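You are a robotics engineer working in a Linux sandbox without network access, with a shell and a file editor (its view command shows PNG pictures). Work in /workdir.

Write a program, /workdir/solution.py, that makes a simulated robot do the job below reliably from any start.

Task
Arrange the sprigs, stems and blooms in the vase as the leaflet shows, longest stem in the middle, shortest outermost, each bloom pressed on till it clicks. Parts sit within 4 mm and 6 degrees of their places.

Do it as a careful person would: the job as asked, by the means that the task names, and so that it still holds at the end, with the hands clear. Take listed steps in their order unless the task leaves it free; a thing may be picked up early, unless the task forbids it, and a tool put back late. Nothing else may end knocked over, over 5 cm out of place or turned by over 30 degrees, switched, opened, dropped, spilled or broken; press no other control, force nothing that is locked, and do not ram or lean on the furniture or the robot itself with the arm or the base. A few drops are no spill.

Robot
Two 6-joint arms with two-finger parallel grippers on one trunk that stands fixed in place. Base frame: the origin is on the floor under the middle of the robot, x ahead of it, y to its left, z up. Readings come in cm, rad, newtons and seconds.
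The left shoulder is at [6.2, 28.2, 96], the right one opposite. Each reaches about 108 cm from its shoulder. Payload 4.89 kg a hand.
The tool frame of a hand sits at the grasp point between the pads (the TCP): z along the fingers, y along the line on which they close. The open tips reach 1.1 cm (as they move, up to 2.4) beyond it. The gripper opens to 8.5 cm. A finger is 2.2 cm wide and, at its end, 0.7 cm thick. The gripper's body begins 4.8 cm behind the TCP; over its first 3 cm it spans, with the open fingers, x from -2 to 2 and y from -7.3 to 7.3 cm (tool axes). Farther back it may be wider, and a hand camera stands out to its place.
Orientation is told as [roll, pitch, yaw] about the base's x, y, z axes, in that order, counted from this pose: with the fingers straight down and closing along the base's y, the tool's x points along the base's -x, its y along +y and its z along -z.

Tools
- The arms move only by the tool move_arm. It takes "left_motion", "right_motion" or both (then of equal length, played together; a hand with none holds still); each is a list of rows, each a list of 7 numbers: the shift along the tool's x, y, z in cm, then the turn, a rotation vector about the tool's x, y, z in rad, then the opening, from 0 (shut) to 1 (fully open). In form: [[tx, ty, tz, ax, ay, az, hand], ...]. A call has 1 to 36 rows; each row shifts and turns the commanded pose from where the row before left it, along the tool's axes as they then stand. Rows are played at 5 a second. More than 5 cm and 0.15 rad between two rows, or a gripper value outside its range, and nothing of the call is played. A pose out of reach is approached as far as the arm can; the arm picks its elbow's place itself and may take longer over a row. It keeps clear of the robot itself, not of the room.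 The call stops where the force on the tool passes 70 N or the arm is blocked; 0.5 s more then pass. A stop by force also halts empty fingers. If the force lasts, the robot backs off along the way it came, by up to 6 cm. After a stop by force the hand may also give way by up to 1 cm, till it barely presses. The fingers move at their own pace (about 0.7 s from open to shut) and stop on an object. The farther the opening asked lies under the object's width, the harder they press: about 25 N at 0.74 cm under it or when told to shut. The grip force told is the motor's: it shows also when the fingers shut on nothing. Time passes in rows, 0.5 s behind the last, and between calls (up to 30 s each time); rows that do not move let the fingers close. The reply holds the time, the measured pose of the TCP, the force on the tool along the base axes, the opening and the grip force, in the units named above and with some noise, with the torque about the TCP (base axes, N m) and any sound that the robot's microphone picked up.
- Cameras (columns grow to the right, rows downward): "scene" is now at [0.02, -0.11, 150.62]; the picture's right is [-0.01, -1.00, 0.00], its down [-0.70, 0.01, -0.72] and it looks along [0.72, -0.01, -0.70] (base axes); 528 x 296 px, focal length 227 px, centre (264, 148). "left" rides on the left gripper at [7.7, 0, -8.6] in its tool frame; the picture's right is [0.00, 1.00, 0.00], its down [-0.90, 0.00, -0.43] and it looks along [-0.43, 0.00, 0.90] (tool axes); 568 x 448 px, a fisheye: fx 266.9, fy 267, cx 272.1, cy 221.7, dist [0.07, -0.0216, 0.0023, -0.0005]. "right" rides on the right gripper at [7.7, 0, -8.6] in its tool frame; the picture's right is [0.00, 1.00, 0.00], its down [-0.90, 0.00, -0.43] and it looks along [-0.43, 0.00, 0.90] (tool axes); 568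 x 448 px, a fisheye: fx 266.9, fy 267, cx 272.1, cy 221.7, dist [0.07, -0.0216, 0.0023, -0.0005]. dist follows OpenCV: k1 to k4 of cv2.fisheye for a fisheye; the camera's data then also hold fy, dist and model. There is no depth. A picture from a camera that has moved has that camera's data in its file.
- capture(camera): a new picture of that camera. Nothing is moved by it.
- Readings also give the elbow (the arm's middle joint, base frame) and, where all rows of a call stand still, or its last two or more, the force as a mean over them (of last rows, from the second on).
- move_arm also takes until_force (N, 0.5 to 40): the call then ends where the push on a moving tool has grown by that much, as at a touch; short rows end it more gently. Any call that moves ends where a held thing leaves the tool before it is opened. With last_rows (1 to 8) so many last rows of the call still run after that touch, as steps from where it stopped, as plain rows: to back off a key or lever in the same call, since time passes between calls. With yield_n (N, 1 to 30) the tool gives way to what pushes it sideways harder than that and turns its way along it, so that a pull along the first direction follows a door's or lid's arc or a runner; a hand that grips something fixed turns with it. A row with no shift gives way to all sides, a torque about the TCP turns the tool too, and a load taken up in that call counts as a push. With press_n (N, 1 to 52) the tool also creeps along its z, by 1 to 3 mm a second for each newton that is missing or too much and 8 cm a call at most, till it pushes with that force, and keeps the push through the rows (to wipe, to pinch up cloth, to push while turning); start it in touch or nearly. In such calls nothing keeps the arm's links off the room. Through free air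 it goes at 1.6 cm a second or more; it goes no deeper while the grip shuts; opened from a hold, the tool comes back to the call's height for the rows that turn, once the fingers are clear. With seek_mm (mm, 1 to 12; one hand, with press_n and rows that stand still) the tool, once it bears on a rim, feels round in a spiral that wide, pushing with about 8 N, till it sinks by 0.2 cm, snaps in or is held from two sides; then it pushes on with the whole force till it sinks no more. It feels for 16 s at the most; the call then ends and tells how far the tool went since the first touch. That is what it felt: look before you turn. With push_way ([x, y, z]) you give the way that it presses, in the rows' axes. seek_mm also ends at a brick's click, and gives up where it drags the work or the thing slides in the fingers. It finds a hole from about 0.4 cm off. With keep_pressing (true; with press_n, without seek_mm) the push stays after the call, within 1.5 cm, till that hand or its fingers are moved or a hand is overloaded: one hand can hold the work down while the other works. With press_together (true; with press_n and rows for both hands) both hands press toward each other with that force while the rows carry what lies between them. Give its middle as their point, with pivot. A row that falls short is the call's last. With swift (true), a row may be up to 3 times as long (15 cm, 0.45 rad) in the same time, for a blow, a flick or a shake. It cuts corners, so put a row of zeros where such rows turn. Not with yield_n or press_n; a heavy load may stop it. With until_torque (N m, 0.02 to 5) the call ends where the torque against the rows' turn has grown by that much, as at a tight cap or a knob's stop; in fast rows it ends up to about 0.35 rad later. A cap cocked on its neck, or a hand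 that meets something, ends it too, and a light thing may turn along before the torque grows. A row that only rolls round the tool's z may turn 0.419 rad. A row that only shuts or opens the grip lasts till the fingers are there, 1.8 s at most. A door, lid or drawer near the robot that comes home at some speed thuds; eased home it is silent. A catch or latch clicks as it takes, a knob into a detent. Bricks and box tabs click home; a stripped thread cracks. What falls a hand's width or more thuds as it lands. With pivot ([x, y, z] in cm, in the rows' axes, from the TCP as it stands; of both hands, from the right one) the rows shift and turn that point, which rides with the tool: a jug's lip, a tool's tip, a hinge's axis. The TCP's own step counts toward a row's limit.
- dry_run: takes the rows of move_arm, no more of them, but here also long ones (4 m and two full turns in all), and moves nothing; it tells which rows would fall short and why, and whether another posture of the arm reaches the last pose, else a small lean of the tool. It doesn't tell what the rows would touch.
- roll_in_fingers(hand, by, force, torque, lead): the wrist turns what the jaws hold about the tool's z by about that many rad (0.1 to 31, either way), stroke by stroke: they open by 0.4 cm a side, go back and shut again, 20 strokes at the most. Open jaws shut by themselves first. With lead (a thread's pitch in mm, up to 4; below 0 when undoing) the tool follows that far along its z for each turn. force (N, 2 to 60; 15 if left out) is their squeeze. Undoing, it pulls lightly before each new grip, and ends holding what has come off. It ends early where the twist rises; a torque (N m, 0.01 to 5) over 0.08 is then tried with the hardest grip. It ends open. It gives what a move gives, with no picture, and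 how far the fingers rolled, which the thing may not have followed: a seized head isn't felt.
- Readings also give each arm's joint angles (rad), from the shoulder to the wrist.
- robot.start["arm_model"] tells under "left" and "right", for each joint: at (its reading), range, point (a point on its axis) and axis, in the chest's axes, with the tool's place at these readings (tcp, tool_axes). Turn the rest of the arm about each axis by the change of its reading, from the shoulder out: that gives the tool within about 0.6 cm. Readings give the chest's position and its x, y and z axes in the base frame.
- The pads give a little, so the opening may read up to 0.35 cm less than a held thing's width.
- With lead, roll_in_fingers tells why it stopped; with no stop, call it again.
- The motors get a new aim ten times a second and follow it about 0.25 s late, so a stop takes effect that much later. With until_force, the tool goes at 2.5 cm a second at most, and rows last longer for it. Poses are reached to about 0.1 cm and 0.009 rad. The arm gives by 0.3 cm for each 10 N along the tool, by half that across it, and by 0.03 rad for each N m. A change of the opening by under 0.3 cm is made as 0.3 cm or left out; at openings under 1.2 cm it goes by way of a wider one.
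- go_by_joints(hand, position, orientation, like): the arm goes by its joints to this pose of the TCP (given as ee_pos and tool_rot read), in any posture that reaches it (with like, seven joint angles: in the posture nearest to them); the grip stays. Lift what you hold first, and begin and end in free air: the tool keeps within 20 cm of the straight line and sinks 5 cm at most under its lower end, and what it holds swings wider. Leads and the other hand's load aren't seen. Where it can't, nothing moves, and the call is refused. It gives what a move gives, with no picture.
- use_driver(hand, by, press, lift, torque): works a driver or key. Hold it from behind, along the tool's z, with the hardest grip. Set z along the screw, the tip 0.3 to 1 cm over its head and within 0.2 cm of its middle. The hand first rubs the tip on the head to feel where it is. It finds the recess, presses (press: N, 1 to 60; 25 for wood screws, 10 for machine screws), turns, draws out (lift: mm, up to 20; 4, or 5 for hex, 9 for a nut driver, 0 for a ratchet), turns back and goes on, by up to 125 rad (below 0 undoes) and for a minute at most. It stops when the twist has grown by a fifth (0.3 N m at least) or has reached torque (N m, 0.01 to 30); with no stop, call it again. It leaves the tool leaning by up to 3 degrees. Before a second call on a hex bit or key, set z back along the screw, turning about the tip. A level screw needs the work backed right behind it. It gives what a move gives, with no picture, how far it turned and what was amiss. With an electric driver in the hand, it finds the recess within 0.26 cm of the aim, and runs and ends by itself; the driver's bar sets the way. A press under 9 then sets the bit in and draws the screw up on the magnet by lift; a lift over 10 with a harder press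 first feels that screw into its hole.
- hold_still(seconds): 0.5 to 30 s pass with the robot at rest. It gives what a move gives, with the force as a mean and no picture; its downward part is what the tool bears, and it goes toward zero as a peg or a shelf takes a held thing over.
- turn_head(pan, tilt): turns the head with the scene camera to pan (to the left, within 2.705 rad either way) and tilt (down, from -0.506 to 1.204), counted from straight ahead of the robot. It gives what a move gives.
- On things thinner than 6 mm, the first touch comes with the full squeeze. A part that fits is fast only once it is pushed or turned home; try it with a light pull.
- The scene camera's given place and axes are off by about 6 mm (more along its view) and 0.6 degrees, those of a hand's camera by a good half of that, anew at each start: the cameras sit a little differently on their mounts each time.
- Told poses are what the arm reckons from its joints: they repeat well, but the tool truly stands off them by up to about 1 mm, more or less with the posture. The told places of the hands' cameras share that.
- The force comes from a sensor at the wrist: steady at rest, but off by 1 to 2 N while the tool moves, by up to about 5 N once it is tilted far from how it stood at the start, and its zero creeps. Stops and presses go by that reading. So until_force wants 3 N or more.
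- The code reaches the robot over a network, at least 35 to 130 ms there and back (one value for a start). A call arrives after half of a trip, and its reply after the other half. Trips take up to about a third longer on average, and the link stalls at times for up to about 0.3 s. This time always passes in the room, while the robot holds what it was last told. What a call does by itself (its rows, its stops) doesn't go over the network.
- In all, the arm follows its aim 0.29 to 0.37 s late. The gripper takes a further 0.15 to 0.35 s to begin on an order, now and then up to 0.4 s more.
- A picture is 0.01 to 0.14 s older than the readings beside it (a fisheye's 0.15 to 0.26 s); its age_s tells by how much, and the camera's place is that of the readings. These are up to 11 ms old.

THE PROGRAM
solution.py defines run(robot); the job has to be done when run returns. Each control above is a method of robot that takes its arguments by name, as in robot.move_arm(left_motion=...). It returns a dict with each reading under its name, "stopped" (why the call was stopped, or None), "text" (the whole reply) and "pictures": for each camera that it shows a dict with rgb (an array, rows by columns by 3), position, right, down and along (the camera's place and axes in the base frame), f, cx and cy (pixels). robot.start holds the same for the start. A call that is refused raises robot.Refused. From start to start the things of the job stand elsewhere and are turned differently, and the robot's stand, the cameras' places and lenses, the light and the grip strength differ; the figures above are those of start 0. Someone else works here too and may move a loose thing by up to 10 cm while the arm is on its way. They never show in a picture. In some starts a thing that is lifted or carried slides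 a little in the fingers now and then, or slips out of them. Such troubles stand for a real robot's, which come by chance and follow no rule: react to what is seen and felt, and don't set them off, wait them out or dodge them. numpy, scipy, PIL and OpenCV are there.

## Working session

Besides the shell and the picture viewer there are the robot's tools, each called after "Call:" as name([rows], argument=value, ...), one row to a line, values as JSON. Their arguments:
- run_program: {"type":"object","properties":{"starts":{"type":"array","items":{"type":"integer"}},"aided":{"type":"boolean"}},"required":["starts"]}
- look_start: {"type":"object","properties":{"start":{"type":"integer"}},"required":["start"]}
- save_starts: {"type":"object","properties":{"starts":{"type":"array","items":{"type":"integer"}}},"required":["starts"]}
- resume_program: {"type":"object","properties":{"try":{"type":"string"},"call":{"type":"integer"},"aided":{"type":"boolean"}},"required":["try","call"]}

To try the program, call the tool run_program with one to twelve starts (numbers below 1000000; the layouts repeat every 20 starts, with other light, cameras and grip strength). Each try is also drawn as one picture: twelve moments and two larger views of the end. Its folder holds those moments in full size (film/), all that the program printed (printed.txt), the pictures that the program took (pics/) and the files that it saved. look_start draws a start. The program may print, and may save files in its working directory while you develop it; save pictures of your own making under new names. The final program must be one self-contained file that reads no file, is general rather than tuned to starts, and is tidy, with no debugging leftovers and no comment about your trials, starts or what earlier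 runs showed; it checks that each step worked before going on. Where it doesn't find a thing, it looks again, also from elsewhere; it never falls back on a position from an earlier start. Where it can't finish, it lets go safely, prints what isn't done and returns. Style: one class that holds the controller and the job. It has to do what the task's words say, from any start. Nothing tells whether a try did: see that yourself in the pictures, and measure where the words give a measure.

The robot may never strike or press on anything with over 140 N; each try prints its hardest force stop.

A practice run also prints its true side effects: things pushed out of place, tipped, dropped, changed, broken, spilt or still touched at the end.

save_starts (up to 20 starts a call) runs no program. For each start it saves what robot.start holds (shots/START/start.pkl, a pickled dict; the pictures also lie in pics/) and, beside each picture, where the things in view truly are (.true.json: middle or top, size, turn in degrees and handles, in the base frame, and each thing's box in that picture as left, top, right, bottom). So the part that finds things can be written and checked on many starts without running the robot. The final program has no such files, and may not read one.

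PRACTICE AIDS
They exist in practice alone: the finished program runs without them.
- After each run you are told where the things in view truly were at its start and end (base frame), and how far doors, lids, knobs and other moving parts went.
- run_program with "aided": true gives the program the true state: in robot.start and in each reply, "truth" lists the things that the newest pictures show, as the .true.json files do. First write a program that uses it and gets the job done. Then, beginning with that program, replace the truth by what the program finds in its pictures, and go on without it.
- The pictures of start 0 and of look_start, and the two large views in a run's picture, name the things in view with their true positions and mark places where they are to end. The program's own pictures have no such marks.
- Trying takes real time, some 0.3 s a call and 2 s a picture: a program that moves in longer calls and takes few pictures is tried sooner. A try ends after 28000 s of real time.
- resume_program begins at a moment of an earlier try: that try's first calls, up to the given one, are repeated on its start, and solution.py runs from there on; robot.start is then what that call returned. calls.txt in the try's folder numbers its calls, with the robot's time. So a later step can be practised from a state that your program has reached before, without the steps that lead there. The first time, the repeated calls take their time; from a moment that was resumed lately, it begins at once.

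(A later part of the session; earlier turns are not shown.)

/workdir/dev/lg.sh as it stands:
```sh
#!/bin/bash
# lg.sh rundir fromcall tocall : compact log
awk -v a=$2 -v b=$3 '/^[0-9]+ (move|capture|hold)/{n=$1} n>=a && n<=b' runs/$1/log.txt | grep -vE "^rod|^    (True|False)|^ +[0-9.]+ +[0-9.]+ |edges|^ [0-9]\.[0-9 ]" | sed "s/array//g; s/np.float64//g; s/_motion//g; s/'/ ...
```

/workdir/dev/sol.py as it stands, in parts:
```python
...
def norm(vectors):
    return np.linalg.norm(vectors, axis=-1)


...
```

Call:
run_program(starts=[60,61,62,63,64,65,66,67,68,69])

```text
start 60: the program ran to its end; ended at 1500 s after 611 calls; force stops 0; side effects: none; picture: runs/026_start60/film.png
truly, at the start (base frame, cm): blue and white vase middle [69.3, 3.6, 77.2], turned -105.0 degrees; short flower stem middle [83.2, 29.0, 76.4], turned -97.0 degrees; medium flower stem middle [84.8, 42.4, 76.4], turned -97.0 degrees; long flower stem middle [83.7, 33.4, 76.4], turned -97.0 degrees; medium flower stem middle [82.7, 24.5, 76.4], turned -97.0 degrees; short flower stem middle [84.3, 37.9, 76.4], turned -97.0 degrees; leaf sprig middle [80.1, -18.2, 75.6], turned -145.0 degrees; leaf sprig middle [85.5, -31.4, 80.3], turned -130.0 degrees; pink bloom middle [77.8, -30.8, 76.8], turned 124.0 degrees; yellow bloom middle [65.7, -13.7, 75.9], turned -6.0 degrees; orange bloom middle [72.0, -9.1, 76.6], turned 27.0 degrees; purple bloom middle [70.0, -31.5, 76.8], turned 180.0 degrees; red bloom middle [68.7, -22.6, 76.8], turned 4.0 degrees; bloom board middle [77.5, -23.5, 75.5], turned -90.0 degrees
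truly, at the end (base frame, cm): blue and white vase middle [69.3, 3.6, 77.2], turned -105.0 degrees; short flower stem middle [73.1, 10.8, 82.1], turned -138.0 degrees; medium flower stem middle [70.0, -0.8, 83.6], turned -15.0 degrees; long flower stem middle [71.2, 3.2, 85.1], turned -105.0 degrees; medium flower stem middle [72.1, 6.9, 83.6], turned -105.0 degrees; short flower stem middle [69.1, -4.7, 82.1], turned -120.0 degrees; leaf sprig middle [65.8, -1.9, 82.0], turned 116.0 degrees; leaf sprig middle [68.4, 9.9, 81.9], turned 6.0 degrees; leaf sprig middle [67.2, 4.4, 81.9], turned -101.0 degrees; pink bloom middle [73.1, 10.8, 88.9], turned 154.0 degrees; yellow bloom middle [72.1, 6.9, 91.9], turned 24.0 degrees; orange bloom middle [71.3, 3.1, 94.9], turned 111.0 degrees; purple bloom middle [70.1, -0.8, 91.9], turned -158.0 degrees; red bloom middle [69.1, -4.7, 88.9], turned 11.0 degrees
All parts are in their places.
real 2952 cpu 194 sim 1500.5 calls 611

start 61: the program ran to its end; ended at 724 s after 299 calls; force stops 0; side effects: none; picture: runs/026_start61/film.png
truly, at the start (base frame, cm): blue and white vase middle [85.8, 9.7, 77.2], turned -39.0 degrees; short flower stem middle [96.2, 38.3, 76.4], turned -74.0 degrees; medium flower stem middle [92.5, 51.3, 76.4], turned -74.0 degrees; long flower stem middle [94.9, 42.7, 76.4], turned -74.0 degrees; medium flower stem middle [97.4, 34.0, 76.4], turned -74.0 degrees; short flower stem middle [93.7, 47.0, 76.4], turned -74.0 degrees; leaf sprig middle [99.1, -4.6, 75.2], turned 7.0 degrees; leaf sprig middle [95.2, -18.1, 80.4], turned -159.0 degrees; leaf sprig middle [95.1, -25.9, 80.3], turned -134.0 degrees; pink bloom middle [86.9, -21.5, 76.8], turned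 176.0 degrees; yellow bloom middle [78.0, -6.0, 76.8], turned -148.0 degrees; orange bloom middle [87.4, -13.5, 76.8], turned 176.0 degrees; purple bloom middle [83.5, -28.3, 76.8], turned -172.0 degrees; red bloom middle [75.3, -15.5, 75.5], turned 73.0 degrees; bloom board middle [87.6, -17.5, 75.5], turned -94.0 degrees
truly, at the end (base frame, cm): blue and white vase middle [85.8, 9.7, 77.2], turned -39.0 degrees; short flower stem middle [92.8, 28.5, 74.3], turned -65.0 degrees; medium flower stem middle [92.5, 51.3, 76.4], turned -74.0 degrees; long flower stem middle [94.9, 42.7, 76.4], turned -74.0 degrees; medium flower stem middle [97.4, 34.0, 76.4], turned -74.0 degrees; short flower stem middle [80.7, 16.1, 82.1], turned -159.0 degrees; leaf sprig middle [89.5, 4.0, 81.9], turned 148.0 degrees; leaf sprig middle [79.9, 11.5, 81.9], turned 133.0 degrees; leaf sprig middle [84.7, 8.3, 81.9], turned -146.0 degrees; pink bloom middle [86.8, -21.8, 76.8], turned 176.0 degrees; yellow bloom middle [78.0, -6.3, 76.8], turned -148.0 degrees; orange bloom middle [87.4, -13.8, 76.8], turned 176.0 degrees; purple bloom middle [83.4, -28.5, 76.8], turned -172.0 degrees; red bloom middle [75.0, -15.9, 75.6], turned 69.0 degrees
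Not done: a short stem isn't in its place; a pink bloom isn't in its place; a red bloom isn't in its place; a medium stem isn't in its place; a medium stem isn't in its place; a yellow bloom isn't in its place; a purple bloom isn't in its place; a long stem isn't in its place; a orange bloom isn't in its place
real 1577 cpu 167 sim 723.5 calls 299

start 62: the program ran to its end; ended at 1379 s after 569 calls; force stops 0; side effects: none; picture: runs/026_start62/film.png
truly, at the start (base frame, cm): blue and white vase middle [81.2, 8.7, 77.2], turned 54.0 degrees; short flower stem middle [86.3, 36.2, 76.4], turned -101.0 degrees; medium flower stem middle [88.8, 49.4, 76.4], turned -101.0 degrees; long flower stem middle [87.1, 40.6, 76.4], turned -101.0 degrees; medium flower stem middle [85.5, 31.7, 76.4], turned -101.0 degrees; short flower stem middle [88.0, 45.0, 76.4], turned -101.0 degrees; leaf sprig middle [96.5, 5.8, 75.2], turned 128.0 degrees; leaf sprig middle [89.1, -18.2, 80.4], turned -156.0 degrees; leaf sprig middle [88.0, -26.2, 77.2], turned 110.0 degrees; pink bloom middle [80.9, -22.0, 76.8], turned 179.0 degrees; yellow bloom middle [72.9, -12.3, 76.8], turned 23.0 degrees; orange bloom middle [81.1, -14.0, 76.8], turned 179.0 degrees; purple bloom middle [72.7, -23.8, 76.8], turned 66.0 degrees; red bloom middle [81.7, -6.6, 76.8], turned 166.0 degrees; bloom board middle [81.5, -18.0, 75.5], turned -91.0 degrees
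truly, at the end (base frame, cm): blue and white vase middle [81.2, 8.7, 77.2], turned 54.0 degrees; short flower stem middle [84.4, 16.2, 82.1], turned -106.0 degrees; medium flower stem middle [77.4, 6.6, 83.6], turned -90.0 degrees; long flower stem middle [79.8, 9.9, 85.1], turned -91.0 degrees; medium flower stem middle [82.2, 13.0, 83.6], turned -59.0 degrees; short flower stem middle [75.1, 3.2, 82.2], turned -75.0 degrees; leaf sprig middle [86.2, 12.4, 81.9], turned -29.0 degrees; leaf sprig middle [83.3, 7.6, 81.9], turned -154.0 degrees; leaf sprig middle [79.9, 2.3, 81.9], turned 127.0 degrees; pink bloom middle [75.1, 3.1, 88.9], turned -159.0 degrees; yellow bloom middle [77.4, 6.6, 91.9], turned 40.0 degrees; orange bloom middle [79.8, 9.9, 94.9], turned -172.0 degrees; purple bloom middle [82.1, 13.1, 91.9], turned 91.0 degrees; red bloom middle [84.4, 16.2, 88.9], turned 176.0 degrees
All parts are in their places.
real 2794 cpu 175 sim 1379.3 calls 569

start 63: the program ran to its end; ended at 1333 s after 571 calls; force stops 0; side effects: none; picture: runs/026_start63/film.png
truly, at the start (base frame, cm): blue and white vase middle [85.3, 10.5, 77.2], turned 39.0 degrees; short flower stem middle [91.0, 32.6, 76.4], turned -89.0 degrees; medium flower stem middle [90.9, 46.1, 76.4], turned -89.0 degrees; long flower stem middle [91.0, 37.1, 76.4], turned -89.0 degrees; medium flower stem middle [91.1, 28.1, 76.4], turned -89.0 degrees; short flower stem middle [90.9, 41.6, 76.4], turned -89.0 degrees; leaf sprig middle [94.9, -10.8, 75.2], turned -79.0 degrees; leaf sprig middle [88.5, -14.2, 77.7], turned -77.0 degrees; leaf sprig middle [90.5, -26.4, 80.3], turned -130.0 degrees; pink bloom middle [83.6, -26.1, 76.8], turned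 -84.0 degrees; yellow bloom middle [73.9, -7.8, 76.8], turned -142.0 degrees; orange bloom middle [82.0, -14.5, 76.8], turned -180.0 degrees; purple bloom middle [72.7, -29.4, 76.8], turned -137.0 degrees; red bloom middle [72.6, -17.9, 76.8], turned -146.0 degrees; stem board middle [91.0, 37.1, 75.2], turned -89.0 degrees; bloom board middle [82.5, -18.5, 75.5], turned -90.0 degrees
truly, at the end (base frame, cm): blue and white vase middle [85.3, 10.5, 77.2], turned 39.0 degrees; short flower stem middle [78.0, 6.8, 82.1], turned -116.0 degrees; medium flower stem middle [81.1, 9.4, 83.6], turned -73.0 degrees; long flower stem middle [84.2, 11.9, 85.1], turned -105.0 degrees; medium flower stem middle [87.2, 14.5, 83.6], turned -61.0 degrees; short flower stem middle [90.3, 16.9, 82.1], turned -122.0 degrees; leaf sprig middle [91.2, 12.9, 82.0], turned -84.0 degrees; leaf sprig middle [82.0, 5.4, 81.9], turned -100.0 degrees; leaf sprig middle [87.1, 9.1, 81.9], turned -132.0 degrees; pink bloom middle [78.0, 6.8, 88.9], turned -61.0 degrees; yellow bloom middle [81.1, 9.4, 91.9], turned -131.0 degrees; orange bloom middle [84.1, 11.9, 94.9], turned -155.0 degrees; purple bloom middle [87.2, 14.6, 91.9], turned -105.0 degrees; red bloom middle [90.3, 16.8, 88.9], turned -115.0 degrees
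All parts are in their places.
real 2717 cpu 145 sim 1332.6 calls 571

start 64: the program ran to its end; ended at 1738 s after 710 calls; force stops 0; side effects: none; picture: runs/026_start64/film.png
truly, at the start (base frame, cm): blue and white vase middle [79.0, 0.3, 77.2], turned 7.0 degrees; short flower stem middle [88.7, 38.5, 76.4], turned -92.0 degrees; medium flower stem middle [89.3, 52.0, 76.4], turned -92.0 degrees; long flower stem middle [88.9, 43.0, 76.4], turned -92.0 degrees; medium flower stem middle [88.5, 34.0, 76.4], turned -92.0 degrees; short flower stem middle [89.1, 47.5, 76.4], turned -92.0 degrees; leaf sprig middle [94.2, 0.1, 75.2], turned 80.0 degrees; leaf sprig middle [90.1, -18.6, 80.4], turned -155.0 degrees; leaf sprig middle [90.5, -26.4, 80.3], turned -130.0 degrees; pink bloom middle [82.0, -22.5, 76.8], turned 180.0 degrees; yellow bloom middle [75.0, -10.5, 76.8], turned 180.0 degrees; orange bloom middle [82.8, -11.4, 76.8], turned -106.0 degrees; purple bloom middle [72.3, -31.9, 75.9], turned -112.0 degrees; red bloom middle [72.7, -19.8, 76.8], turned 69.0 degrees; bloom board middle [82.5, -18.5, 75.5], turned -90.0 degrees
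truly, at the end (base frame, cm): blue and white vase middle [79.0, 0.3, 77.2], turned 7.0 degrees; short flower stem middle [86.8, 3.2, 82.1], turned -123.0 degrees; medium flower stem middle [74.7, 1.7, 83.6], turned 115.0 degrees; long flower stem middle [78.9, 2.0, 85.1], turned -172.0 degrees; medium flower stem middle [82.8, 2.5, 83.6], turned -103.0 degrees; short flower stem middle [70.9, 1.0, 82.1], turned -85.0 degrees; leaf sprig middle [84.8, -1.0, 81.9], turned -11.0 degrees; leaf sprig middle [73.8, -2.3, 81.9], turned -151.0 degrees; leaf sprig middle [79.5, -1.6, 81.9], turned -120.0 degrees; pink bloom middle [70.9, 1.0, 88.9], turned -158.0 degrees; yellow bloom middle [74.5, 1.7, 91.9], turned -165.0 degrees; orange bloom middle [79.0, 2.0, 94.9], turned -91.0 degrees; purple bloom middle [82.8, 2.5, 91.9], turned -83.0 degrees; red bloom middle [86.8, 3.2, 88.9], turned 82.0 degrees
All parts are in their places.
real 3329 cpu 158 sim 1738.1 calls 710

start 65: the program ran to its end; ended at 1510 s after 613 calls; force stops 0; side effects: none; picture: runs/026_start65/film.png
truly, at the start (base frame, cm): blue and white vase middle [74.3, 1.0, 77.2], turned -165.0 degrees; short flower stem middle [83.8, 29.2, 76.4], turned -102.0 degrees; medium flower stem middle [86.5, 42.4, 76.4], turned -102.0 degrees; long flower stem middle [84.7, 33.6, 76.4], turned -102.0 degrees; medium flower stem middle [82.9, 24.8, 76.4], turned -102.0 degrees; short flower stem middle [85.6, 38.0, 76.4], turned -102.0 degrees; leaf sprig middle [90.5, -12.7, 75.2], turned 94.0 degrees; leaf sprig middle [78.0, -25.5, 75.6], turned 72.0 degrees; leaf sprig middle [85.5, -31.4, 80.3], turned -130.0 degrees; pink bloom middle [77.0, -27.5, 76.8], turned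 180.0 degrees; yellow bloom middle [65.3, -14.7, 75.6], turned -143.0 degrees; orange bloom middle [76.3, -12.9, 76.4], turned 30.0 degrees; purple bloom middle [68.5, -36.1, 75.9], turned 126.0 degrees; red bloom middle [68.3, -23.0, 76.4], turned 173.0 degrees; bloom board middle [77.5, -23.5, 75.5], turned -90.0 degrees; stem board middle [84.7, 33.6, 75.2], turned -102.0 degrees
truly, at the end (base frame, cm): blue and white vase middle [74.3, 1.0, 77.2], turned -165.0 degrees; short flower stem middle [67.1, -2.8, 82.1], turned -121.0 degrees; medium flower stem middle [78.7, 0.2, 83.6], turned -164.0 degrees; long flower stem middle [74.8, -0.7, 85.1], turned 159.0 degrees; medium flower stem middle [70.9, -1.8, 83.6], turned -20.0 degrees; short flower stem middle [82.6, 1.4, 82.1], turned -119.0 degrees; leaf sprig middle [68.1, 1.2, 81.9], turned 121.0 degrees; leaf sprig middle [79.4, 4.4, 81.9], turned 89.0 degrees; leaf sprig middle [73.6, 3.6, 81.9], turned -94.0 degrees; pink bloom middle [82.6, 1.4, 88.9], turned -158.0 degrees; yellow bloom middle [78.6, 0.2, 91.9], turned 0.0 degrees; orange bloom middle [74.8, -0.7, 94.9], turned -64.0 degrees; purple bloom middle [70.9, -1.8, 91.9], turned 156.0 degrees; red bloom middle [67.1, -2.8, 88.9], turned -60.0 degrees
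All parts are in their places.
real 2863 cpu 173 sim 1509.7 calls 613

start 66: the program ran to its end; ended at 1344 s after 530 calls; force stops 0; side effects: none; picture: runs/026_start66/film.png
truly, at the start (base frame, cm): blue and white vase middle [81.2, 3.2, 77.2], turned 9.0 degrees; short flower stem middle [83.4, 33.7, 76.4], turned -81.0 degrees; medium flower stem middle [81.3, 47.1, 76.4], turned -81.0 degrees; long flower stem middle [82.7, 38.2, 76.4], turned -81.0 degrees; medium flower stem middle [84.1, 29.3, 76.4], turned -81.0 degrees; short flower stem middle [82.0, 42.6, 76.4], turned -81.0 degrees; leaf sprig middle [85.8, -11.9, 75.8], turned -25.0 degrees; leaf sprig middle [85.1, -23.6, 80.4], turned -155.0 degrees; leaf sprig middle [85.5, -31.4, 80.3], turned -130.0 degrees; pink bloom middle [77.0, -27.5, 76.8], turned 180.0 degrees; yellow bloom middle [69.8, -19.6, 76.8], turned -1.0 degrees; orange bloom middle [77.0, -19.5, 76.8], turned 180.0 degrees; purple bloom middle [67.8, -36.9, 75.9], turned -19.0 degrees; red bloom middle [77.8, -11.0, 75.9], turned -120.0 degrees; stem board middle [82.7, 38.2, 75.2], turned -81.0 degrees; bloom board middle [77.5, -23.5, 75.5], turned -90.0 degrees
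truly, at the end (base frame, cm): blue and white vase middle [81.3, 3.2, 77.2], turned 9.0 degrees; short flower stem middle [73.1, 3.8, 82.1], turned -112.0 degrees; medium flower stem middle [77.0, 4.4, 83.6], turned 161.0 degrees; long flower stem middle [81.0, 5.0, 85.1], turned -139.0 degrees; medium flower stem middle [85.0, 5.5, 83.6], turned -64.0 degrees; short flower stem middle [88.9, 6.2, 82.1], turned -145.0 degrees; leaf sprig middle [87.7, 2.1, 82.0], turned -99.0 degrees; leaf sprig middle [75.5, 0.0, 82.0], turned 38.0 degrees; leaf sprig middle [81.7, 1.5, 81.9], turned -99.0 degrees; pink bloom middle [73.1, 3.8, 88.9], turned -157.0 degrees; yellow bloom middle [77.0, 4.4, 91.9], turned 24.0 degrees; orange bloom middle [80.9, 5.0, 94.9], turned -163.0 degrees; purple bloom middle [84.9, 5.5, 91.9], turned 12.0 degrees; red bloom middle [88.9, 6.2, 88.9], turned -110.0 degrees
All parts are in their places.
real 2626 cpu 169 sim 1343.8 calls 530

start 67: the program ran to its end; ended at 1616 s after 641 calls; force stops 0; side effects: none; picture: runs/026_start67/film.png
truly, at the start (base frame, cm): blue and white vase middle [78.7, 7.2, 77.2], turned 137.0 degrees; short flower stem middle [81.7, 35.6, 76.4], turned -106.0 degrees; medium flower stem middle [85.4, 48.6, 76.4], turned -106.0 degrees; long flower stem middle [82.9, 40.0, 76.4], turned -106.0 degrees; medium flower stem middle [80.4, 31.3, 76.4], turned -106.0 degrees; short flower stem middle [84.2, 44.3, 76.4], turned -106.0 degrees; leaf sprig middle [79.1, -9.1, 75.6], turned 132.0 degrees; leaf sprig middle [86.1, -23.6, 80.4], turned -152.0 degrees; leaf sprig middle [86.9, -31.4, 80.3], turned -127.0 degrees; pink bloom middle [78.2, -28.0, 76.8], turned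 -177.0 degrees; yellow bloom middle [67.6, -15.5, 76.8], turned 142.0 degrees; orange bloom middle [77.8, -20.0, 76.8], turned -177.0 degrees; purple bloom middle [70.3, -33.6, 76.8], turned -81.0 degrees; red bloom middle [67.9, -23.7, 76.8], turned -2.0 degrees
truly, at the end (base frame, cm): blue and white vase middle [78.7, 7.2, 77.2], turned 137.0 degrees; short flower stem middle [71.6, 11.2, 82.1], turned -137.0 degrees; medium flower stem middle [80.4, 3.2, 83.6], turned -79.0 degrees; long flower stem middle [77.4, 5.9, 85.1], turned -59.0 degrees; medium flower stem middle [74.5, 8.6, 83.6], turned -154.0 degrees; short flower stem middle [83.2, 0.4, 82.1], turned -65.0 degrees; leaf sprig middle [75.9, 13.0, 82.0], turned -104.0 degrees; leaf sprig middle [84.9, 5.0, 81.9], turned -150.0 degrees; leaf sprig middle [80.1, 9.1, 82.0], turned -108.0 degrees; pink bloom middle [83.2, 0.4, 88.9], turned -160.0 degrees; yellow bloom middle [80.4, 3.1, 91.9], turned 167.0 degrees; orange bloom middle [77.4, 5.9, 94.9], turned -160.0 degrees; purple bloom middle [74.5, 8.7, 91.9], turned -48.0 degrees; red bloom middle [71.6, 11.2, 88.9], turned 29.0 degrees
All parts are in their places.
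real 2985 cpu 186 sim 1616.3 calls 641

start 68: the program ran to its end; ended at 1299 s after 556 calls; force stops 0; side effects: none; picture: runs/026_start68/film.png
truly, at the start (base frame, cm): blue and white vase middle [82.4, 11.3, 77.2], turned -8.0 degrees; short flower stem middle [90.2, 30.8, 76.4], turned -82.0 degrees; medium flower stem middle [88.3, 44.2, 76.4], turned -82.0 degrees; long flower stem middle [89.6, 35.3, 76.4], turned -82.0 degrees; medium flower stem middle [90.9, 26.3, 76.4], turned -82.0 degrees; short flower stem middle [88.9, 39.7, 76.4], turned -82.0 degrees; leaf sprig middle [92.8, -2.9, 75.2], turned 110.0 degrees; leaf sprig middle [90.2, -18.0, 80.4], turned -152.0 degrees; leaf sprig middle [91.1, -25.8, 80.3], turned -127.0 degrees; pink bloom middle [82.4, -22.4, 76.8], turned -177.0 degrees; yellow bloom middle [79.6, -5.5, 75.9], turned 79.0 degrees; orange bloom middle [71.6, -28.9, 75.9], turned 31.0 degrees; purple bloom middle [82.6, -30.0, 76.8], turned -48.0 degrees; red bloom middle [75.2, -18.8, 76.8], turned -177.0 degrees; bloom board middle [82.7, -18.4, 75.5], turned -87.0 degrees
truly, at the end (base frame, cm): blue and white vase middle [82.4, 11.3, 77.2], turned -8.0 degrees; short flower stem middle [90.6, 12.0, 82.1], turned -71.0 degrees; medium flower stem middle [78.8, 13.7, 83.6], turned -135.0 degrees; long flower stem middle [82.7, 13.2, 85.1], turned -153.0 degrees; medium flower stem middle [86.5, 12.5, 83.6], turned -144.0 degrees; short flower stem middle [74.8, 14.2, 82.1], turned -72.0 degrees; leaf sprig middle [88.1, 8.5, 82.0], turned -79.0 degrees; leaf sprig middle [81.8, 8.9, 81.9], turned 30.0 degrees; leaf sprig middle [76.5, 10.0, 81.9], turned -168.0 degrees; pink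 bloom middle [74.8, 14.2, 88.9], turned -147.0 degrees; yellow bloom middle [78.9, 13.7, 91.9], turned 100.0 degrees; orange bloom middle [82.7, 13.2, 94.9], turned 60.0 degrees; purple bloom middle [86.5, 12.4, 91.9], turned -19.0 degrees; red bloom middle [90.7, 12.0, 88.9], turned -154.0 degrees
All parts are in their places.
real 2501 cpu 138 sim 1299.1 calls 556

start 69: the program ran to its end; ended at 1652 s after 662 calls; force stops 0; side effects: none; picture: runs/026_start69/film.png
truly, at the start (base frame, cm): blue and white vase middle [77.6, 4.1, 77.2], turned -105.0 degrees; short flower stem middle [78.0, 29.7, 76.4], turned -80.0 degrees; medium flower stem middle [75.6, 43.0, 76.4], turned -80.0 degrees; long flower stem middle [77.2, 34.1, 76.4], turned -80.0 degrees; medium flower stem middle [78.8, 25.2, 76.4], turned -80.0 degrees; short flower stem middle [76.4, 38.5, 76.4], turned -80.0 degrees; leaf sprig middle [79.1, -12.5, 75.6], turned 94.0 degrees; leaf sprig middle [82.8, -24.1, 80.4], turned -151.0 degrees; leaf sprig middle [83.7, -31.8, 80.3], turned -126.0 degrees; pink bloom middle [75.0, -28.5, 76.8], turned -176.0 degrees; yellow bloom middle [69.5, -13.6, 76.8], turned -170.0 degrees; orange bloom middle [74.5, -20.6, 76.8], turned -176.0 degrees; purple bloom middle [68.7, -35.9, 76.8], turned -127.0 degrees; red bloom middle [65.3, -26.8, 76.8], turned 86.0 degrees; bloom board middle [75.2, -24.5, 75.5], turned -86.0 degrees; stem board middle [77.2, 34.1, 75.2], turned -80.0 degrees
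truly, at the end (base frame, cm): blue and white vase middle [77.6, 4.1, 77.2], turned -105.0 degrees; short flower stem middle [81.5, 11.3, 82.1], turned -61.0 degrees; medium flower stem middle [78.4, -0.3, 83.6], turned -38.0 degrees; long flower stem middle [79.5, 3.7, 85.1], turned -69.0 degrees; medium flower stem middle [80.3, 7.5, 83.6], turned -24.0 degrees; short flower stem middle [77.3, -4.1, 82.1], turned -158.0 degrees; leaf sprig middle [74.0, -1.2, 82.0], turned 120.0 degrees; leaf sprig middle [77.1, 10.1, 81.9], turned 109.0 degrees; leaf sprig middle [75.8, 5.1, 81.9], turned -115.0 degrees; pink bloom middle [81.5, 11.3, 88.9], turned -153.0 degrees; yellow bloom middle [80.3, 7.5, 91.9], turned -142.0 degrees; orange bloom middle [79.5, 3.6, 94.9], turned -154.0 degrees; purple bloom middle [78.4, -0.3, 91.9], turned -98.0 degrees; red bloom middle [77.3, -4.2, 88.9], turned 101.0 degrees; stem board middle [77.2, 34.1, 75.2], turned -80.0 degrees; bloom board middle [75.2, -24.5, 75.5], turned -86.0 degrees
All parts are in their places.
real 3440 cpu 220 sim 1651.7 calls 662
```

```bash
cd /workdir && cat > dev/endoff.py <<'EOF'
# endoff.py < lines "start vx vy yaw  px py  yx yy  ox oy  ux uy  rx ry": bloom offsets from their places
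import sys,numpy as np
for l in sys.stdin:
    w=[float(x) for x in l.split()]
    if not w: continue
    a=np.radians(w[3]); R=np.array([[np.cos(a),-np.sin(a)],[np.sin(a),np.cos(a)]])
    off=(np.reshape(w[4:14],(5,2))-w[1:3])@R-[[x,1.8] for x in(-8,-4,0,4,8)]
    print(int(w[0]),np.linalg.norm(off,axis=1).round(2))
EOF
python3 dev/endoff.py <<'EOF'
60 69.3 3.6 -105 73.1 10.8 72.1 6.9 71.3 3.1 70.1 -0.8 69.1 -4.7
62 81.2 8.7 54 75.1 3.1 77.4 6.6 79.8 9.9 82.1 13.1 84.4 16.2
63 85.3 10.5 39 78.0 6.8 81.1 9.4 84.1 11.9 87.2 14.6 90.3 16.8
64 79.0 0.3 7 70.9 1.0 74.5 1.7 79.0 2.0 82.8 2.5 86.8 3.2
65 74.3 1.0 -165 82.6 1.4 78.6 0.2 74.8 -0.7 70.9 -1.8 67.1 -2.8
66 81.3 3.2 9 73.1 3.8 77.0 4.4 80.9 5.0 84.9 5.5 88.9 6.2
67 78.7 7.2 137 83.2 0.4 80.4 3.1 77.4 5.9 74.5 8.7 71.6 11.2
68 82.4 11.3 -8 74.8 14.2 78.9 13.7 82.7 13.2 86.5 12.4 90.7 12.0
69 77.6 4.1 -105 81.5 11.3 80.3 7.5 79.5 3.6 78.4 -0.3 77.3 -4.2
EOF
for s in 60 61 62 63 64 65 66 67 68 69; do echo "== $s"; dev/sm.sh 026_start$s; done
```

```text
60 [0.06 0.1  0.26 0.12 0.17]
62 [0.19 0.08 0.15 0.11 0.06]
63 [0.08 0.05 0.07 0.2  0.16]
64 [0.13 0.33 0.24 0.09 0.16]
65 [0.13 0.1  0.05 0.03 0.06]
66 [0.08 0.08 0.12 0.12 0.04]
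67 [0.13 0.06 0.07 0.1  0.14]
68 [0.07 0.22 0.13 0.17 0.13]
69 [0.11 0.07 0.16 0.12 0.11]
== 60

43 sprig: P1.8r A2 in
67 sprig: P7.3l A2 in
89 sprig: P7.4r A2 Hinf Hinf Hinf Hinf LAY P5.6r A2 in
136 short: P2.6l Hinf HO A2 in
170 short: P2.6l Hinf HO A2 in
201 pink: P0.3r A2 0.42 L0.05
231 red: P0.3r A2 0.47 L0.01
256 medium: P3.0l Hinf HO A2 in
289 medium: P3.0l Hinf HO A2 in F0.0
329 yellow: P0.3l A2 0.6 L0.53 n L0.07
365 purple: P0.2r A2 0.58 L0.41 n L0.41 n L0.06
415 long: P3.0l Hinf HO A2 A4 in
451 orange: P2.7r Hinf HO Hinf HO A2 0.54 NOCLICK PUSH0.3 L0.74 n L0.20 | 522 pink L0.05 | 527 red L0.13 | 531 yellow L0.40 n TIP L0.18 | 557 purple L0.49 n L0.09 | 572 orange L0.23 | 585 pink L0.02 | 589 red L0.10 | 593 yellow L0.15 | 597 purple L0.12 | 601 orange L0.25
== 61

43 sprig: P1.9r A2 in
66 sprig: P2.4r A2 in
87 sprig: P0.0l P2.4r LAY P0.0l P2.2r LAY P0.0l P2.1r LAY P12.7r Hinf HO APART A2 in
177 short: P2.6l Hinf HO A2 in
207 short: P2.9l Hinf LEFT@214 LOST@214 P7.8l P0.0l P0.0l P0.0l P0.0l P0.0l P0.0l
== 62

50 sprig: P2.0r A2 in
72 sprig: P3.1r Hinf HO A2 in
102 sprig: P8.4l A2 in
122 short: P2.5l Hinf HO A2 in
152 short: P3.0l LEFT@158 LOST@158 P2.9l A2 in
189 pink: P0.3r A2 0.55 L0.17
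215 red: P0.8l A2 0.48 L0.13
243 medium: P2.7l Hinf HO A2 in F0.0
287 medium: P3.5l Hinf HO A2 in
319 yellow: P0.2l A2 0.52 L0.49 n L0.07
361 purple: P0.6l A2 0.58 L0.51 n L0.12
397 long: P3.3l Hinf HO A2 in F0.0
437 orange: P0.6l A2x A4 0.5 L0.58 n L0.08 | 485 pink L0.23 | 489 red L0.05 | 493 yellow L0.56 n L0.04 | 508 purple L0.02 | 512 orange L0.66 n L0.10 | 542 pink L0.19 | 547 red L0.04 | 551 yellow L0.02 | 555 purple L0.07 | 559 orange L0.11
== 63

43 sprig: P1.9r A2 in
63 sprig: P3.9r Hinf HO A2 in
93 sprig: P0.0l P2.8r LAY P6.8l A2 in
135 short: P2.6l Hinf HO A2 in
165 short: P3.3l Hinf HO A2 in
197 pink: P0.5r A2 0.56 L0.02
228 red: P0.6l A2 0.65 L0.06
254 medium: P2.7l Hinf HO A2 in F0.0
294 medium: P3.4l Hinf HO A2 in
328 yellow: P0.3l A2 -0.1 -0.12 0.47 L0.50 n L0.11
386 purple: P1.1l A2 A4 0.61 L0.23
419 long: P3.4l Hinf HO A2 in
450 orange: P0.6l A2 0.61 L0.64 n L0.17 | 492 pink L0.20 | 496 red L0.09 | 500 yellow L0.53 n L0.59 n L0.10 | 527 purple L0.13 | 531 orange L0.09 | 544 pink L0.10 | 549 red L0.16 | 553 yellow L0.15 | 557 purple L0.16 | 561 orange L0.09
== 64

43 sprig: P1.9r A2 in
62 sprig: P1.9r A2 in
82 sprig: P12.4r Hinf HO A2 in
115 short: P2.6l Hinf HO A2 in
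146 short: P2.9l Hinf HO A2 in
181 pink: P0.2r A2 0.48 L0.04
208 red: P0.6l A2 A4 0.54 L0.09
241 medium: P2.9l A2 Hinf HO A2 in F0.0
288 medium: P3.2l Hinf HO A2 in
321 yellow: P0.2l A2 A4 0.52 L0.01
356 purple: P0.7r A2 0.52 L0.51 n L0.11
394 long: P2.7l A2 Hinf HO A2 in
433 orange: P0.6r A2 A2 -0.23 -0.23 -0.24 -0.25 0.32 -0.24 -0.24 A2 0.52 L0.68 n L0.28 n L0.20 | 531 pink L0.05 | 535 red L0.52 n L0.54 n TIP L0.53 n L0.37 n TIP L0.51 | 597 yellow L0.31 n L0.13 | 611 purple L0.10 | 615 orange L0.20 | 628 pink L0.09 | 632 red L0.52 n TIP L0.49 n L0.06 | 661 yellow L0.13 | 665 purple L0.07 | 669 orange L0.26 | 683 pink L0.10 | 687 red L0.12 | 691 yellow L0.22 | 696 purple L0.09 | 700 orange L0.16
== 65

50 sprig: P1.7r A2 in
70 sprig: P7.8r Hinf HO A2 in
102 sprig: P4.7r A2 in
128 short: P2.5l Hinf HO A2 in
161 short: P2.4l Hinf HO A2 in
191 pink: P0.7r A2 0.56 L0.40 n L0.04
233 red: P1.0l A2 0.49 L0.07
258 medium: P2.9l Hinf HO A2 in
292 medium: P2.6l Hinf HO A2 in F0.0
334 yellow: P1.5l A2 0.5 L0.51 n L0.23
370 purple: P0.2r A2 0.54 L0.04
397 long: P2.8l Hinf HO A2 in
430 orange: P1.4r A2 0.4 NOCLICK PUSH0.3 L0.49 n L0.20 | 482 pink L0.13 | 487 red L0.41 n L0.27 n L0.32 n L0.27 n L0.09 | 539 yellow L0.64 n L0.14 | 554 purple L0.05 | 558 orange L0.54 n L0.10 | 586 pink L0.23 | 590 red L0.07 | 594 yellow L0.04 | 599 purple L0.11 | 603 orange L0.04
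== 66

43 sprig: P1.9r A2 in
64 sprig: P1.9r A2 in
82 sprig: P0.0l P1.0r LAY P8.1l A2 in
120 short: P2.4l Hinf HO A2 in
150 short: P2.3l A2 A2 in
180 pink: P0.3r A2 0.59 L0.37 n L0.04
218 red: P0.6l A2 0.61 L0.25
243 medium: P2.3l A2 in
265 medium: P3.1l Hinf HO A2 in
296 yellow: P0.3l A2 0.49 L0.40 n L0.11
337 purple: P0.7r A2 0.45 L0.46 n L0.05
373 long: P2.1l A2 A4 in
398 orange: P0.6l A2 0.44 L0.09 | 435 pink L0.06 | 439 red L0.66 n TIP L0.57 n L0.17 | 469 yellow L0.08 | 473 purple L0.08 | 477 orange L0.48 n L0.12 | 503 pink L0.04 | 507 red L0.07 | 511 yellow L0.10 | 516 purple L0.06 | 520 orange L0.03
== 67

43 sprig: P1.8r A2 in
62 sprig: P1.9r A2 in
82 sprig: P1.8l A2 in
102 short: P2.8l A2 A2 in
128 short: P2.5l A2 A2 in
156 pink: P0.7r A2 0.62 L0.08
184 red: P0.3r A2 0.56 L0.09
209 medium: P3.3l Hinf HO A2 in
242 medium: P3.1l Hinf HO A2 in F0.0
283 yellow: P0.3l A2 0.53 L0.51 n L0.03
320 purple: P0.4r A2 -0.11 0.51 L0.49 n L0.10
361 long: P3.2l A2 in
382 orange: P0.6l A2 0.5 L0.17 | 412 pink L0.54 n L0.06 | 427 red L0.06 | 431 yellow L0.65 n L0.04 | 447 purple L0.00 | 451 orange L0.71 n L0.08 | 474 pink L0.05 | 478 red L0.07 | 482 yellow L0.66 n L0.07 | 500 purple L0.08 | 504 orange L0.98 n L0.28 n L0.79 n L0.06 | 551 pink L0.05 | 555 red L0.08 | 559 yellow L0.67 n L0.02 | 575 purple L0.20 | 579 orange L0.75 n L0.77 n L0.02 | 615 pink L0.04 | 619 red L0.07 | 623 yellow L0.03 | 627 purple L0.09 | 631 orange L0.08
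== 68

43 sprig: P2.1r A2 in
62 sprig: P2.0r A2 in
83 sprig: P7.7l A2 in
107 short: P2.7l Hinf HO A2 in
137 short: P3.0l Hinf HO A2 in
168 pink: P0.6r A2 0.56 L0.42 n L0.06
204 red: P0.6l A2 0.64 L0.04
232 medium: P2.9l Hinf HO A2 in F0.0
271 medium: P3.6l Hinf HO A2 in
302 yellow: P0.2l A2 0.53 L0.27 n L0.03
338 purple: P1.1r A2 0.51 L0.52 n L0.55 n L0.16
385 long: P3.6l Hinf HO A2 in
415 orange: P1.0l A2 0.48 L0.67 n L0.12 | 466 pink L0.02 | 475 red L0.05 | 479 yellow L0.33 n TIP L0.59 n L0.19 | 513 purple L0.09 | 517 orange L0.17 I-purple0.8 | 530 pink L0.02 | 534 red L0.09 | 538 yellow L0.23 | 542 purple L0.16 | 546 orange L0.26
== 69

43 sprig: P1.8r A2 in
64 sprig: P2.3l A2 A4 in
89 sprig: P0.0l P1.1l LAY P9.8r A2 in
148 short: P2.5l Hinf HO A2 in
183 short: P2.3l Hinf HO A2 in
214 pink: P0.7r A2 -0.13 -0.14 0.41 L0.45 n L0.27 n L0.19
275 red: P0.3r A2x A4 0.57 L0.37 n L0.43 n L0.15
343 medium: P3.1l Hinf HO A2 in
374 medium: P2.6l Hinf HO A2 A4 in F0.0
419 yellow: P0.3l A2 0.57 L0.13
444 purple: P0.3r A2x A4x APART A2 0.49 L0.55 n L0.23
499 long: P3.1l Hinf HO A2 A4 in F0.0
544 orange: P0.6l A2 A4 0.53 L0.84 n L0.09 | 591 pink L0.57 n L0.06 | 606 red L0.00 | 610 yellow L0.09 | 614 purple L0.10 | 618 orange L0.13 | 631 pink L0.03 | 640 red L0.10 | 644 yellow L0.08 | 648 purple L0.16 | 652 orange L0.06
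```

View /workdir/runs/026_start61/film.png

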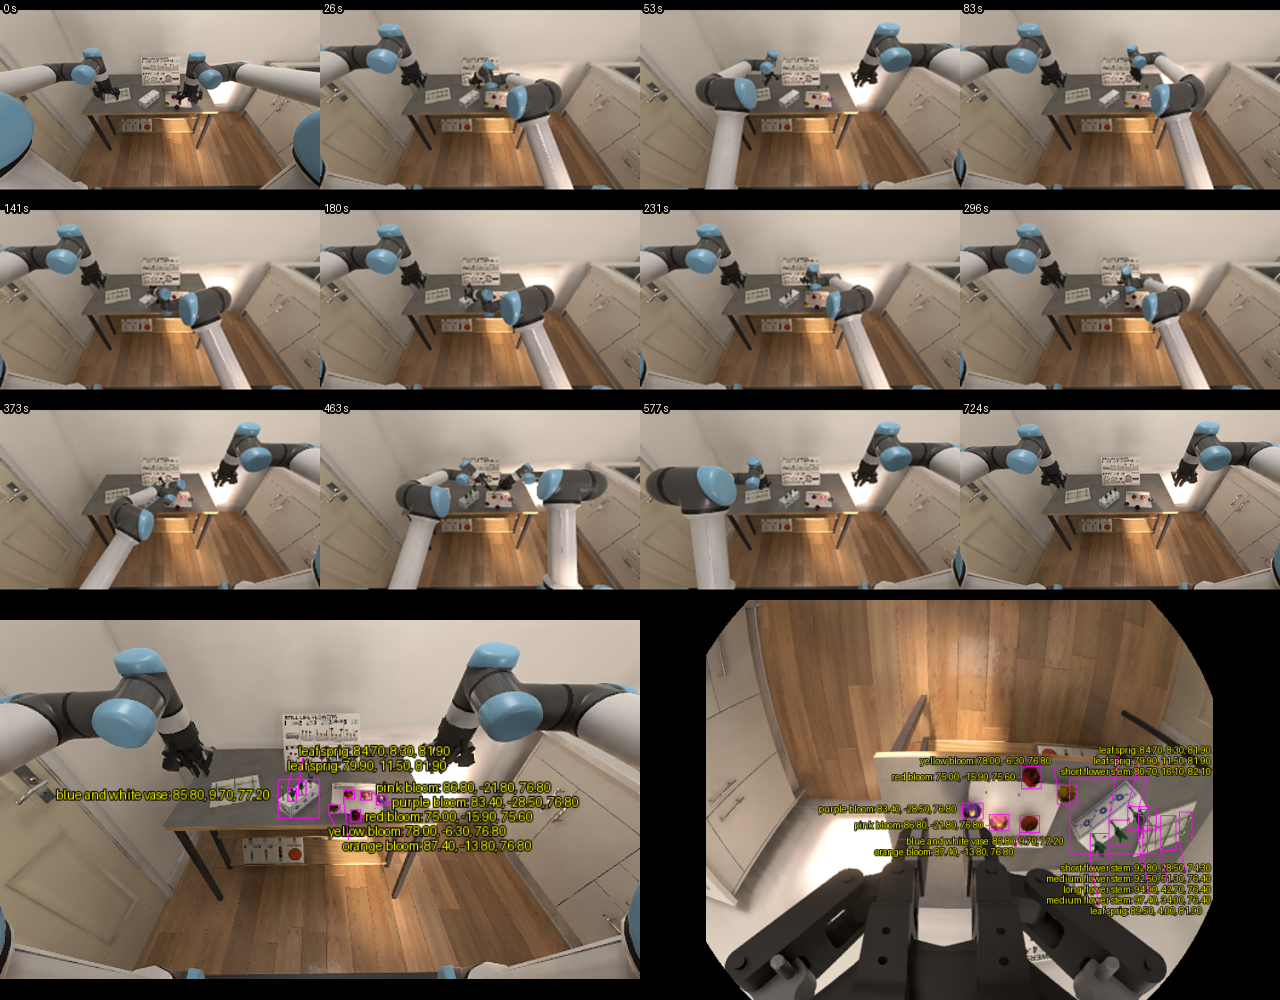

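```bash
cd /workdir && dev/lg.sh 026_start61 207 250 200 | grep -vE "^[0-9]+ capture"; grep -E "^PLAN|found" runs/026_start61/log.txt | tail -16 | cut -c1-200
```

```text
207 move t 496.3 {right: 1} | r [79.49, 15.17, 92.14] [0.003, -0.258, 0.63] F[0.2, 0.0, -0.2] gap 1.89 0.1 
 FINISH short False 1.0
STEP short 4 call 207 cpu 85
PLAN short [90.95 36.85 76.44] [0.96 0.28 0.01] 2.9023555772741014 left [94.45 37.85 77.77] [ 0.01 0. -1. ]
208 move t 501.6 {right: 15} | r [56.52, -33.56, 113.4] [-0.016, -0.199, -0.003] F[0.3, 0.2, -0.9] gap 1.89 0.0 
209 move t 505.2 {left: 14} | l [94.59, 37.61, 83.46] [-0.004, -0.012, 0.27] F[-0.5, 0.7, 0.4] gap 1.89 0.1 
211 move t 508.4 {left: 6, until_force: 7} | l [94.43, 37.88, 77.76] [-0.002, -0.005, 0.284] F[0.1, 0.6, 0.2] gap 1.89 0.1 
212 move t 509.9 {left: 1} | l [94.43, 37.87, 77.76] [-0.002, -0.007, 0.285] F[-0.2, 0.1, 0.5] gap 0.51 25.9 
213 move t 511.6 {left: 5} | l [94.41, 37.89, 82.75] [-0.002, -0.007, 0.285] F[-0.4, 0.4, -0.3] gap 0.51 26.6 
HOVER left inf
214 move t 513.7 {left: 20} | l [94.12, 16.5, 88.96] [-0.012, -0.148, -0.065] F[-0.3, 1.6, -0.1] gap 0.0 23.5 stopped in row 6 (left hand): the held thing left the tool; the commanded pose is now the 
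 LOST short 0.0
215 move t 515.0 {left: 1} | l [94.13, 16.51, 88.96] [-0.012, -0.15, -0.065] F[0.2, 1.3, -0.2] gap 1.19 0.1 
216 move t 516.4 {left: 1} | l [94.13, 16.51, 88.96] [-0.012, -0.15, -0.065] F[-0.4, 1.6, -0.5] gap 1.89 0.0 
217 move t 518.3 {left: 5} | l [89.37, 16.39, 98.89] [0.0, -0.126, 0.004] F[-0.1, 0.8, 0.0] gap 1.89 0.2 
219 move t 521.8 {left: 13} | l [89.75, 9.12, 93.18] [-0.386, -0.297, 1.557] F[-1.0, 1.7, -0.9] gap 1.89 0.0 
221 move t 524.9 {left: 11} | l [95.54, 21.29, 95.39] [0.194, 0.389, 2.435] F[-0.1, 1.0, -1.2] gap 1.89 0.1 
223 move t 530.1 {left: 5} | l [86.42, 13.51, 99.67] [0.154, 0.302, 2.412] F[0.3, 0.8, -0.3] gap 1.89 0.1 
225 move t 533.8 {left: 14} | l [80.08, 10.29, 95.14] [-0.249, -0.066, 0.745] F[-0.2, 1.4, -0.2] gap 1.89 0.0 
227 move t 537.5 {left: 14} | l [85.87, 28.55, 86.76] [0.003, 0.831, 1.574] F[1.2, 0.2, -1.3] gap 1.89 0.1 
 pin short [0.4 7.82]
 found short [97.38 30.24 74.53] [-0.91 -0.41 -0. ] (([87.89, 26.02, 74.51]), ([0.91, 0.41, 0. ]), (0.9555555555555556))
PLAN short [87.89 26.02 74.51] [0.91 0.41 0. ] 7.793776122380269 left [89.83 26.58 76.64] [-0.05 0.12 -0.99]
229 move t 546.4 {left: 13} | l [90.13, 25.9, 82.15] [0.126, -0.002, 0.421] F[-0.1, 0.9, 0.3] gap 1.89 0.0 
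231 move t 549.5 {left: 6, until_force: 7} | l [89.86, 26.58, 76.67] [0.133, -0.004, 0.42] F[-0.5, -0.3, 2.1] gap 1.89 0.0 
232 move t 551.0 {left: 9, until_force: 3.3} | l [89.87, 26.58, 76.67] [0.133, -0.004, 0.42] F[-0.2, -0.1, 1.2] gap 1.89 0.1 STOP4
233 move t 552.5 {left: 1} | l [89.87, 26.53, 76.91] [0.133, -0.005, 0.42] F[-0.1, 0.1, 5.8] gap 0.0 19.1 
234 move t 554.3 {left: 1} | l [89.87, 26.54, 76.93] [0.133, -0.004, 0.42] F[0.1, 0.5, 0.8] gap 1.89 0.0 
235 move t 556.0 {left: 5} | l [90.11, 25.87, 82.07] [0.133, -0.004, 0.42] F[0.1, 0.9, 0.0] gap 1.89 0.0 
236 move t 558.2 {left: 6} | l [88.07, 28.37, 95.48] [0.0, -0.129, 0.004] F[0.1, 0.8, -0.6] gap 1.89 0.1 
238 move t 561.5 {left: 12} | l [90.57, 19.53, 93.58] [-0.003, -0.393, 1.306] F[-0.4, 1.6, 0.4] gap 1.89 0.0 
240 move t 564.7 {left: 11} | l [93.05, 30.4, 95.96] [0.093, 0.243, 2.388] F[0.6, 0.6, -0.4] gap 1.89 0.0 
 pin short [0.04 3.28]
 found short [97.28 30.53 74.38] [-0.91 -0.41 -0. ] (([87.82, 26.25, 74.34]), ([0.91, 0.41, 0. ]), (1.0))
PLAN short [87.82 26.25 74.34] [0.91 0.41 0. ] inf left [88.59 27.84 74.35] [ 0.81 -0.58 0. ]
242 move t 570.9 {left: 3} | l [92.17, 29.31, 96.17] [-0.002, 0.218, 2.358] F[0.0, 1.5, -0.1] gap 1.89 0.0 
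244 move t 573.9 {left: 11} | l [90.63, 19.69, 93.58] [-0.005, -0.391, 1.312] F[0.1, 1.1, 0.1] gap 1.89 0.1 
246 move t 577.3 {left: 12} | l [83.74, 28.6, 93.56] [-0.002, -0.393, 0.008] F[-0.2, 1.4, -0.8] gap 1.89 0.1 
 pin short [3.42 0.05]
 found short [87.83 26.25 74.37] [0.91 0.41 0. ] (([87.82, 26.25, 74.36]), ([0.91, 0.41, 0. ]), (1.0))
PLAN short [87.82 26.25 74.36] [0.91 0.41 0. ] inf left [88.58 27.83 74.37] [ 0.81 -0.58 0. ]
248 move t 586.7 {left: 3} | l [83.85, 28.61, 93.55] [-0.002, -0.384, 0.0] F[0.0, 1.3, -0.6] gap 1.89 0.0 
250 move t 589.2 {left: 8} | l [89.97, 37.94, 93.23] [-0.379, -0.304, -0.541] F[1.1, 0.4, -0.7] gap 1.89 0.0 
PLAN short [88.47 45.52 76.5 ] [0.96 0.27 0.  ] 2.5880439778410453 left [91.98 46.52 77.82] [ 0.  0. -1.]
PLAN short [90.95 36.85 76.44] [0.96 0.28 0.01] 2.9023555772741014 left [94.45 37.85 77.77] [ 0.01  0.   -1.  ]
   found short [97.38 30.24 74.53] [-0.91 -0.41 -0.  ] (array([87.89, 26.02, 74.51]), array([0.91, 0.41, 0.  ]), np.float64(0.9555555555555556))
PLAN short [87.89 26.02 74.51] [0.91 0.41 0.  ] 7.793776122380269 left [89.83 26.58 76.64] [-0.05  0.12 -0.99]
   found short [97.28 30.53 74.38] [-0.91 -0.41 -0.  ] (array([87.82, 26.25, 74.34]), array([0.91, 0.41, 0.  ]), np.float64(1.0))
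PLAN short [87.82 26.25 74.34] [0.91 0.41 0.  ] inf left [88.59 27.84 74.35] [ 0.81 -0.58  0.  ]
   found short [87.83 26.25 74.37] [0.91 0.41 0.  ] (array([87.82, 26.25, 74.36]), array([0.91, 0.41, 0.  ]), np.float64(1.0))
PLAN short [87.82 26.25 74.36] [0.91 0.41 0.  ] inf left [88.58 27.83 74.37] [ 0.81 -0.58  0.  ]
   found short [97.04 30.47 74.44] [-0.91 -0.41 -0.01] (array([87.79, 26.27, 74.32]), array([0.91, 0.41, 0.01]), np.float64(1.0))
PLAN short [87.79 26.27 74.32] [0.91 0.41 0.01] inf left [88.55 27.86 74.34] [ 0.81 -0.58  0.01]
   found short [87.57 26.16 74.25] [0.91 0.41 0.01] (array([87.79, 26.26, 74.25]), array([0.91, 0.41, 0.01]), np.float64(1.0))
PLAN short [87.79 26.26 74.25] [0.91 0.41 0.01] inf left [88.55 27.84 74.27] [ 0.81 -0.58  0.01]
   found short [87.51 26.1  74.3 ] [0.91 0.41 0.01] (array([87.81, 26.23, 74.31]), array([0.91, 0.41, 0.01]), np.float64(0.9914529914529915))
PLAN short [87.81 26.23 74.31] [0.91 0.41 0.01] inf left [88.58 27.81 74.33] [ 0.81 -0.58  0.01]
   found short [87.81 26.28 74.37] [0.91 0.41 0.01] (array([87.85, 26.29, 74.37]), array([0.91, 0.41, 0.01]), np.float64(1.0))
PLAN short [87.85 26.29 74.37] [0.91 0.41 0.01] inf left [88.62 27.88 74.38] [ 0.81 -0.58  0.  ]
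```

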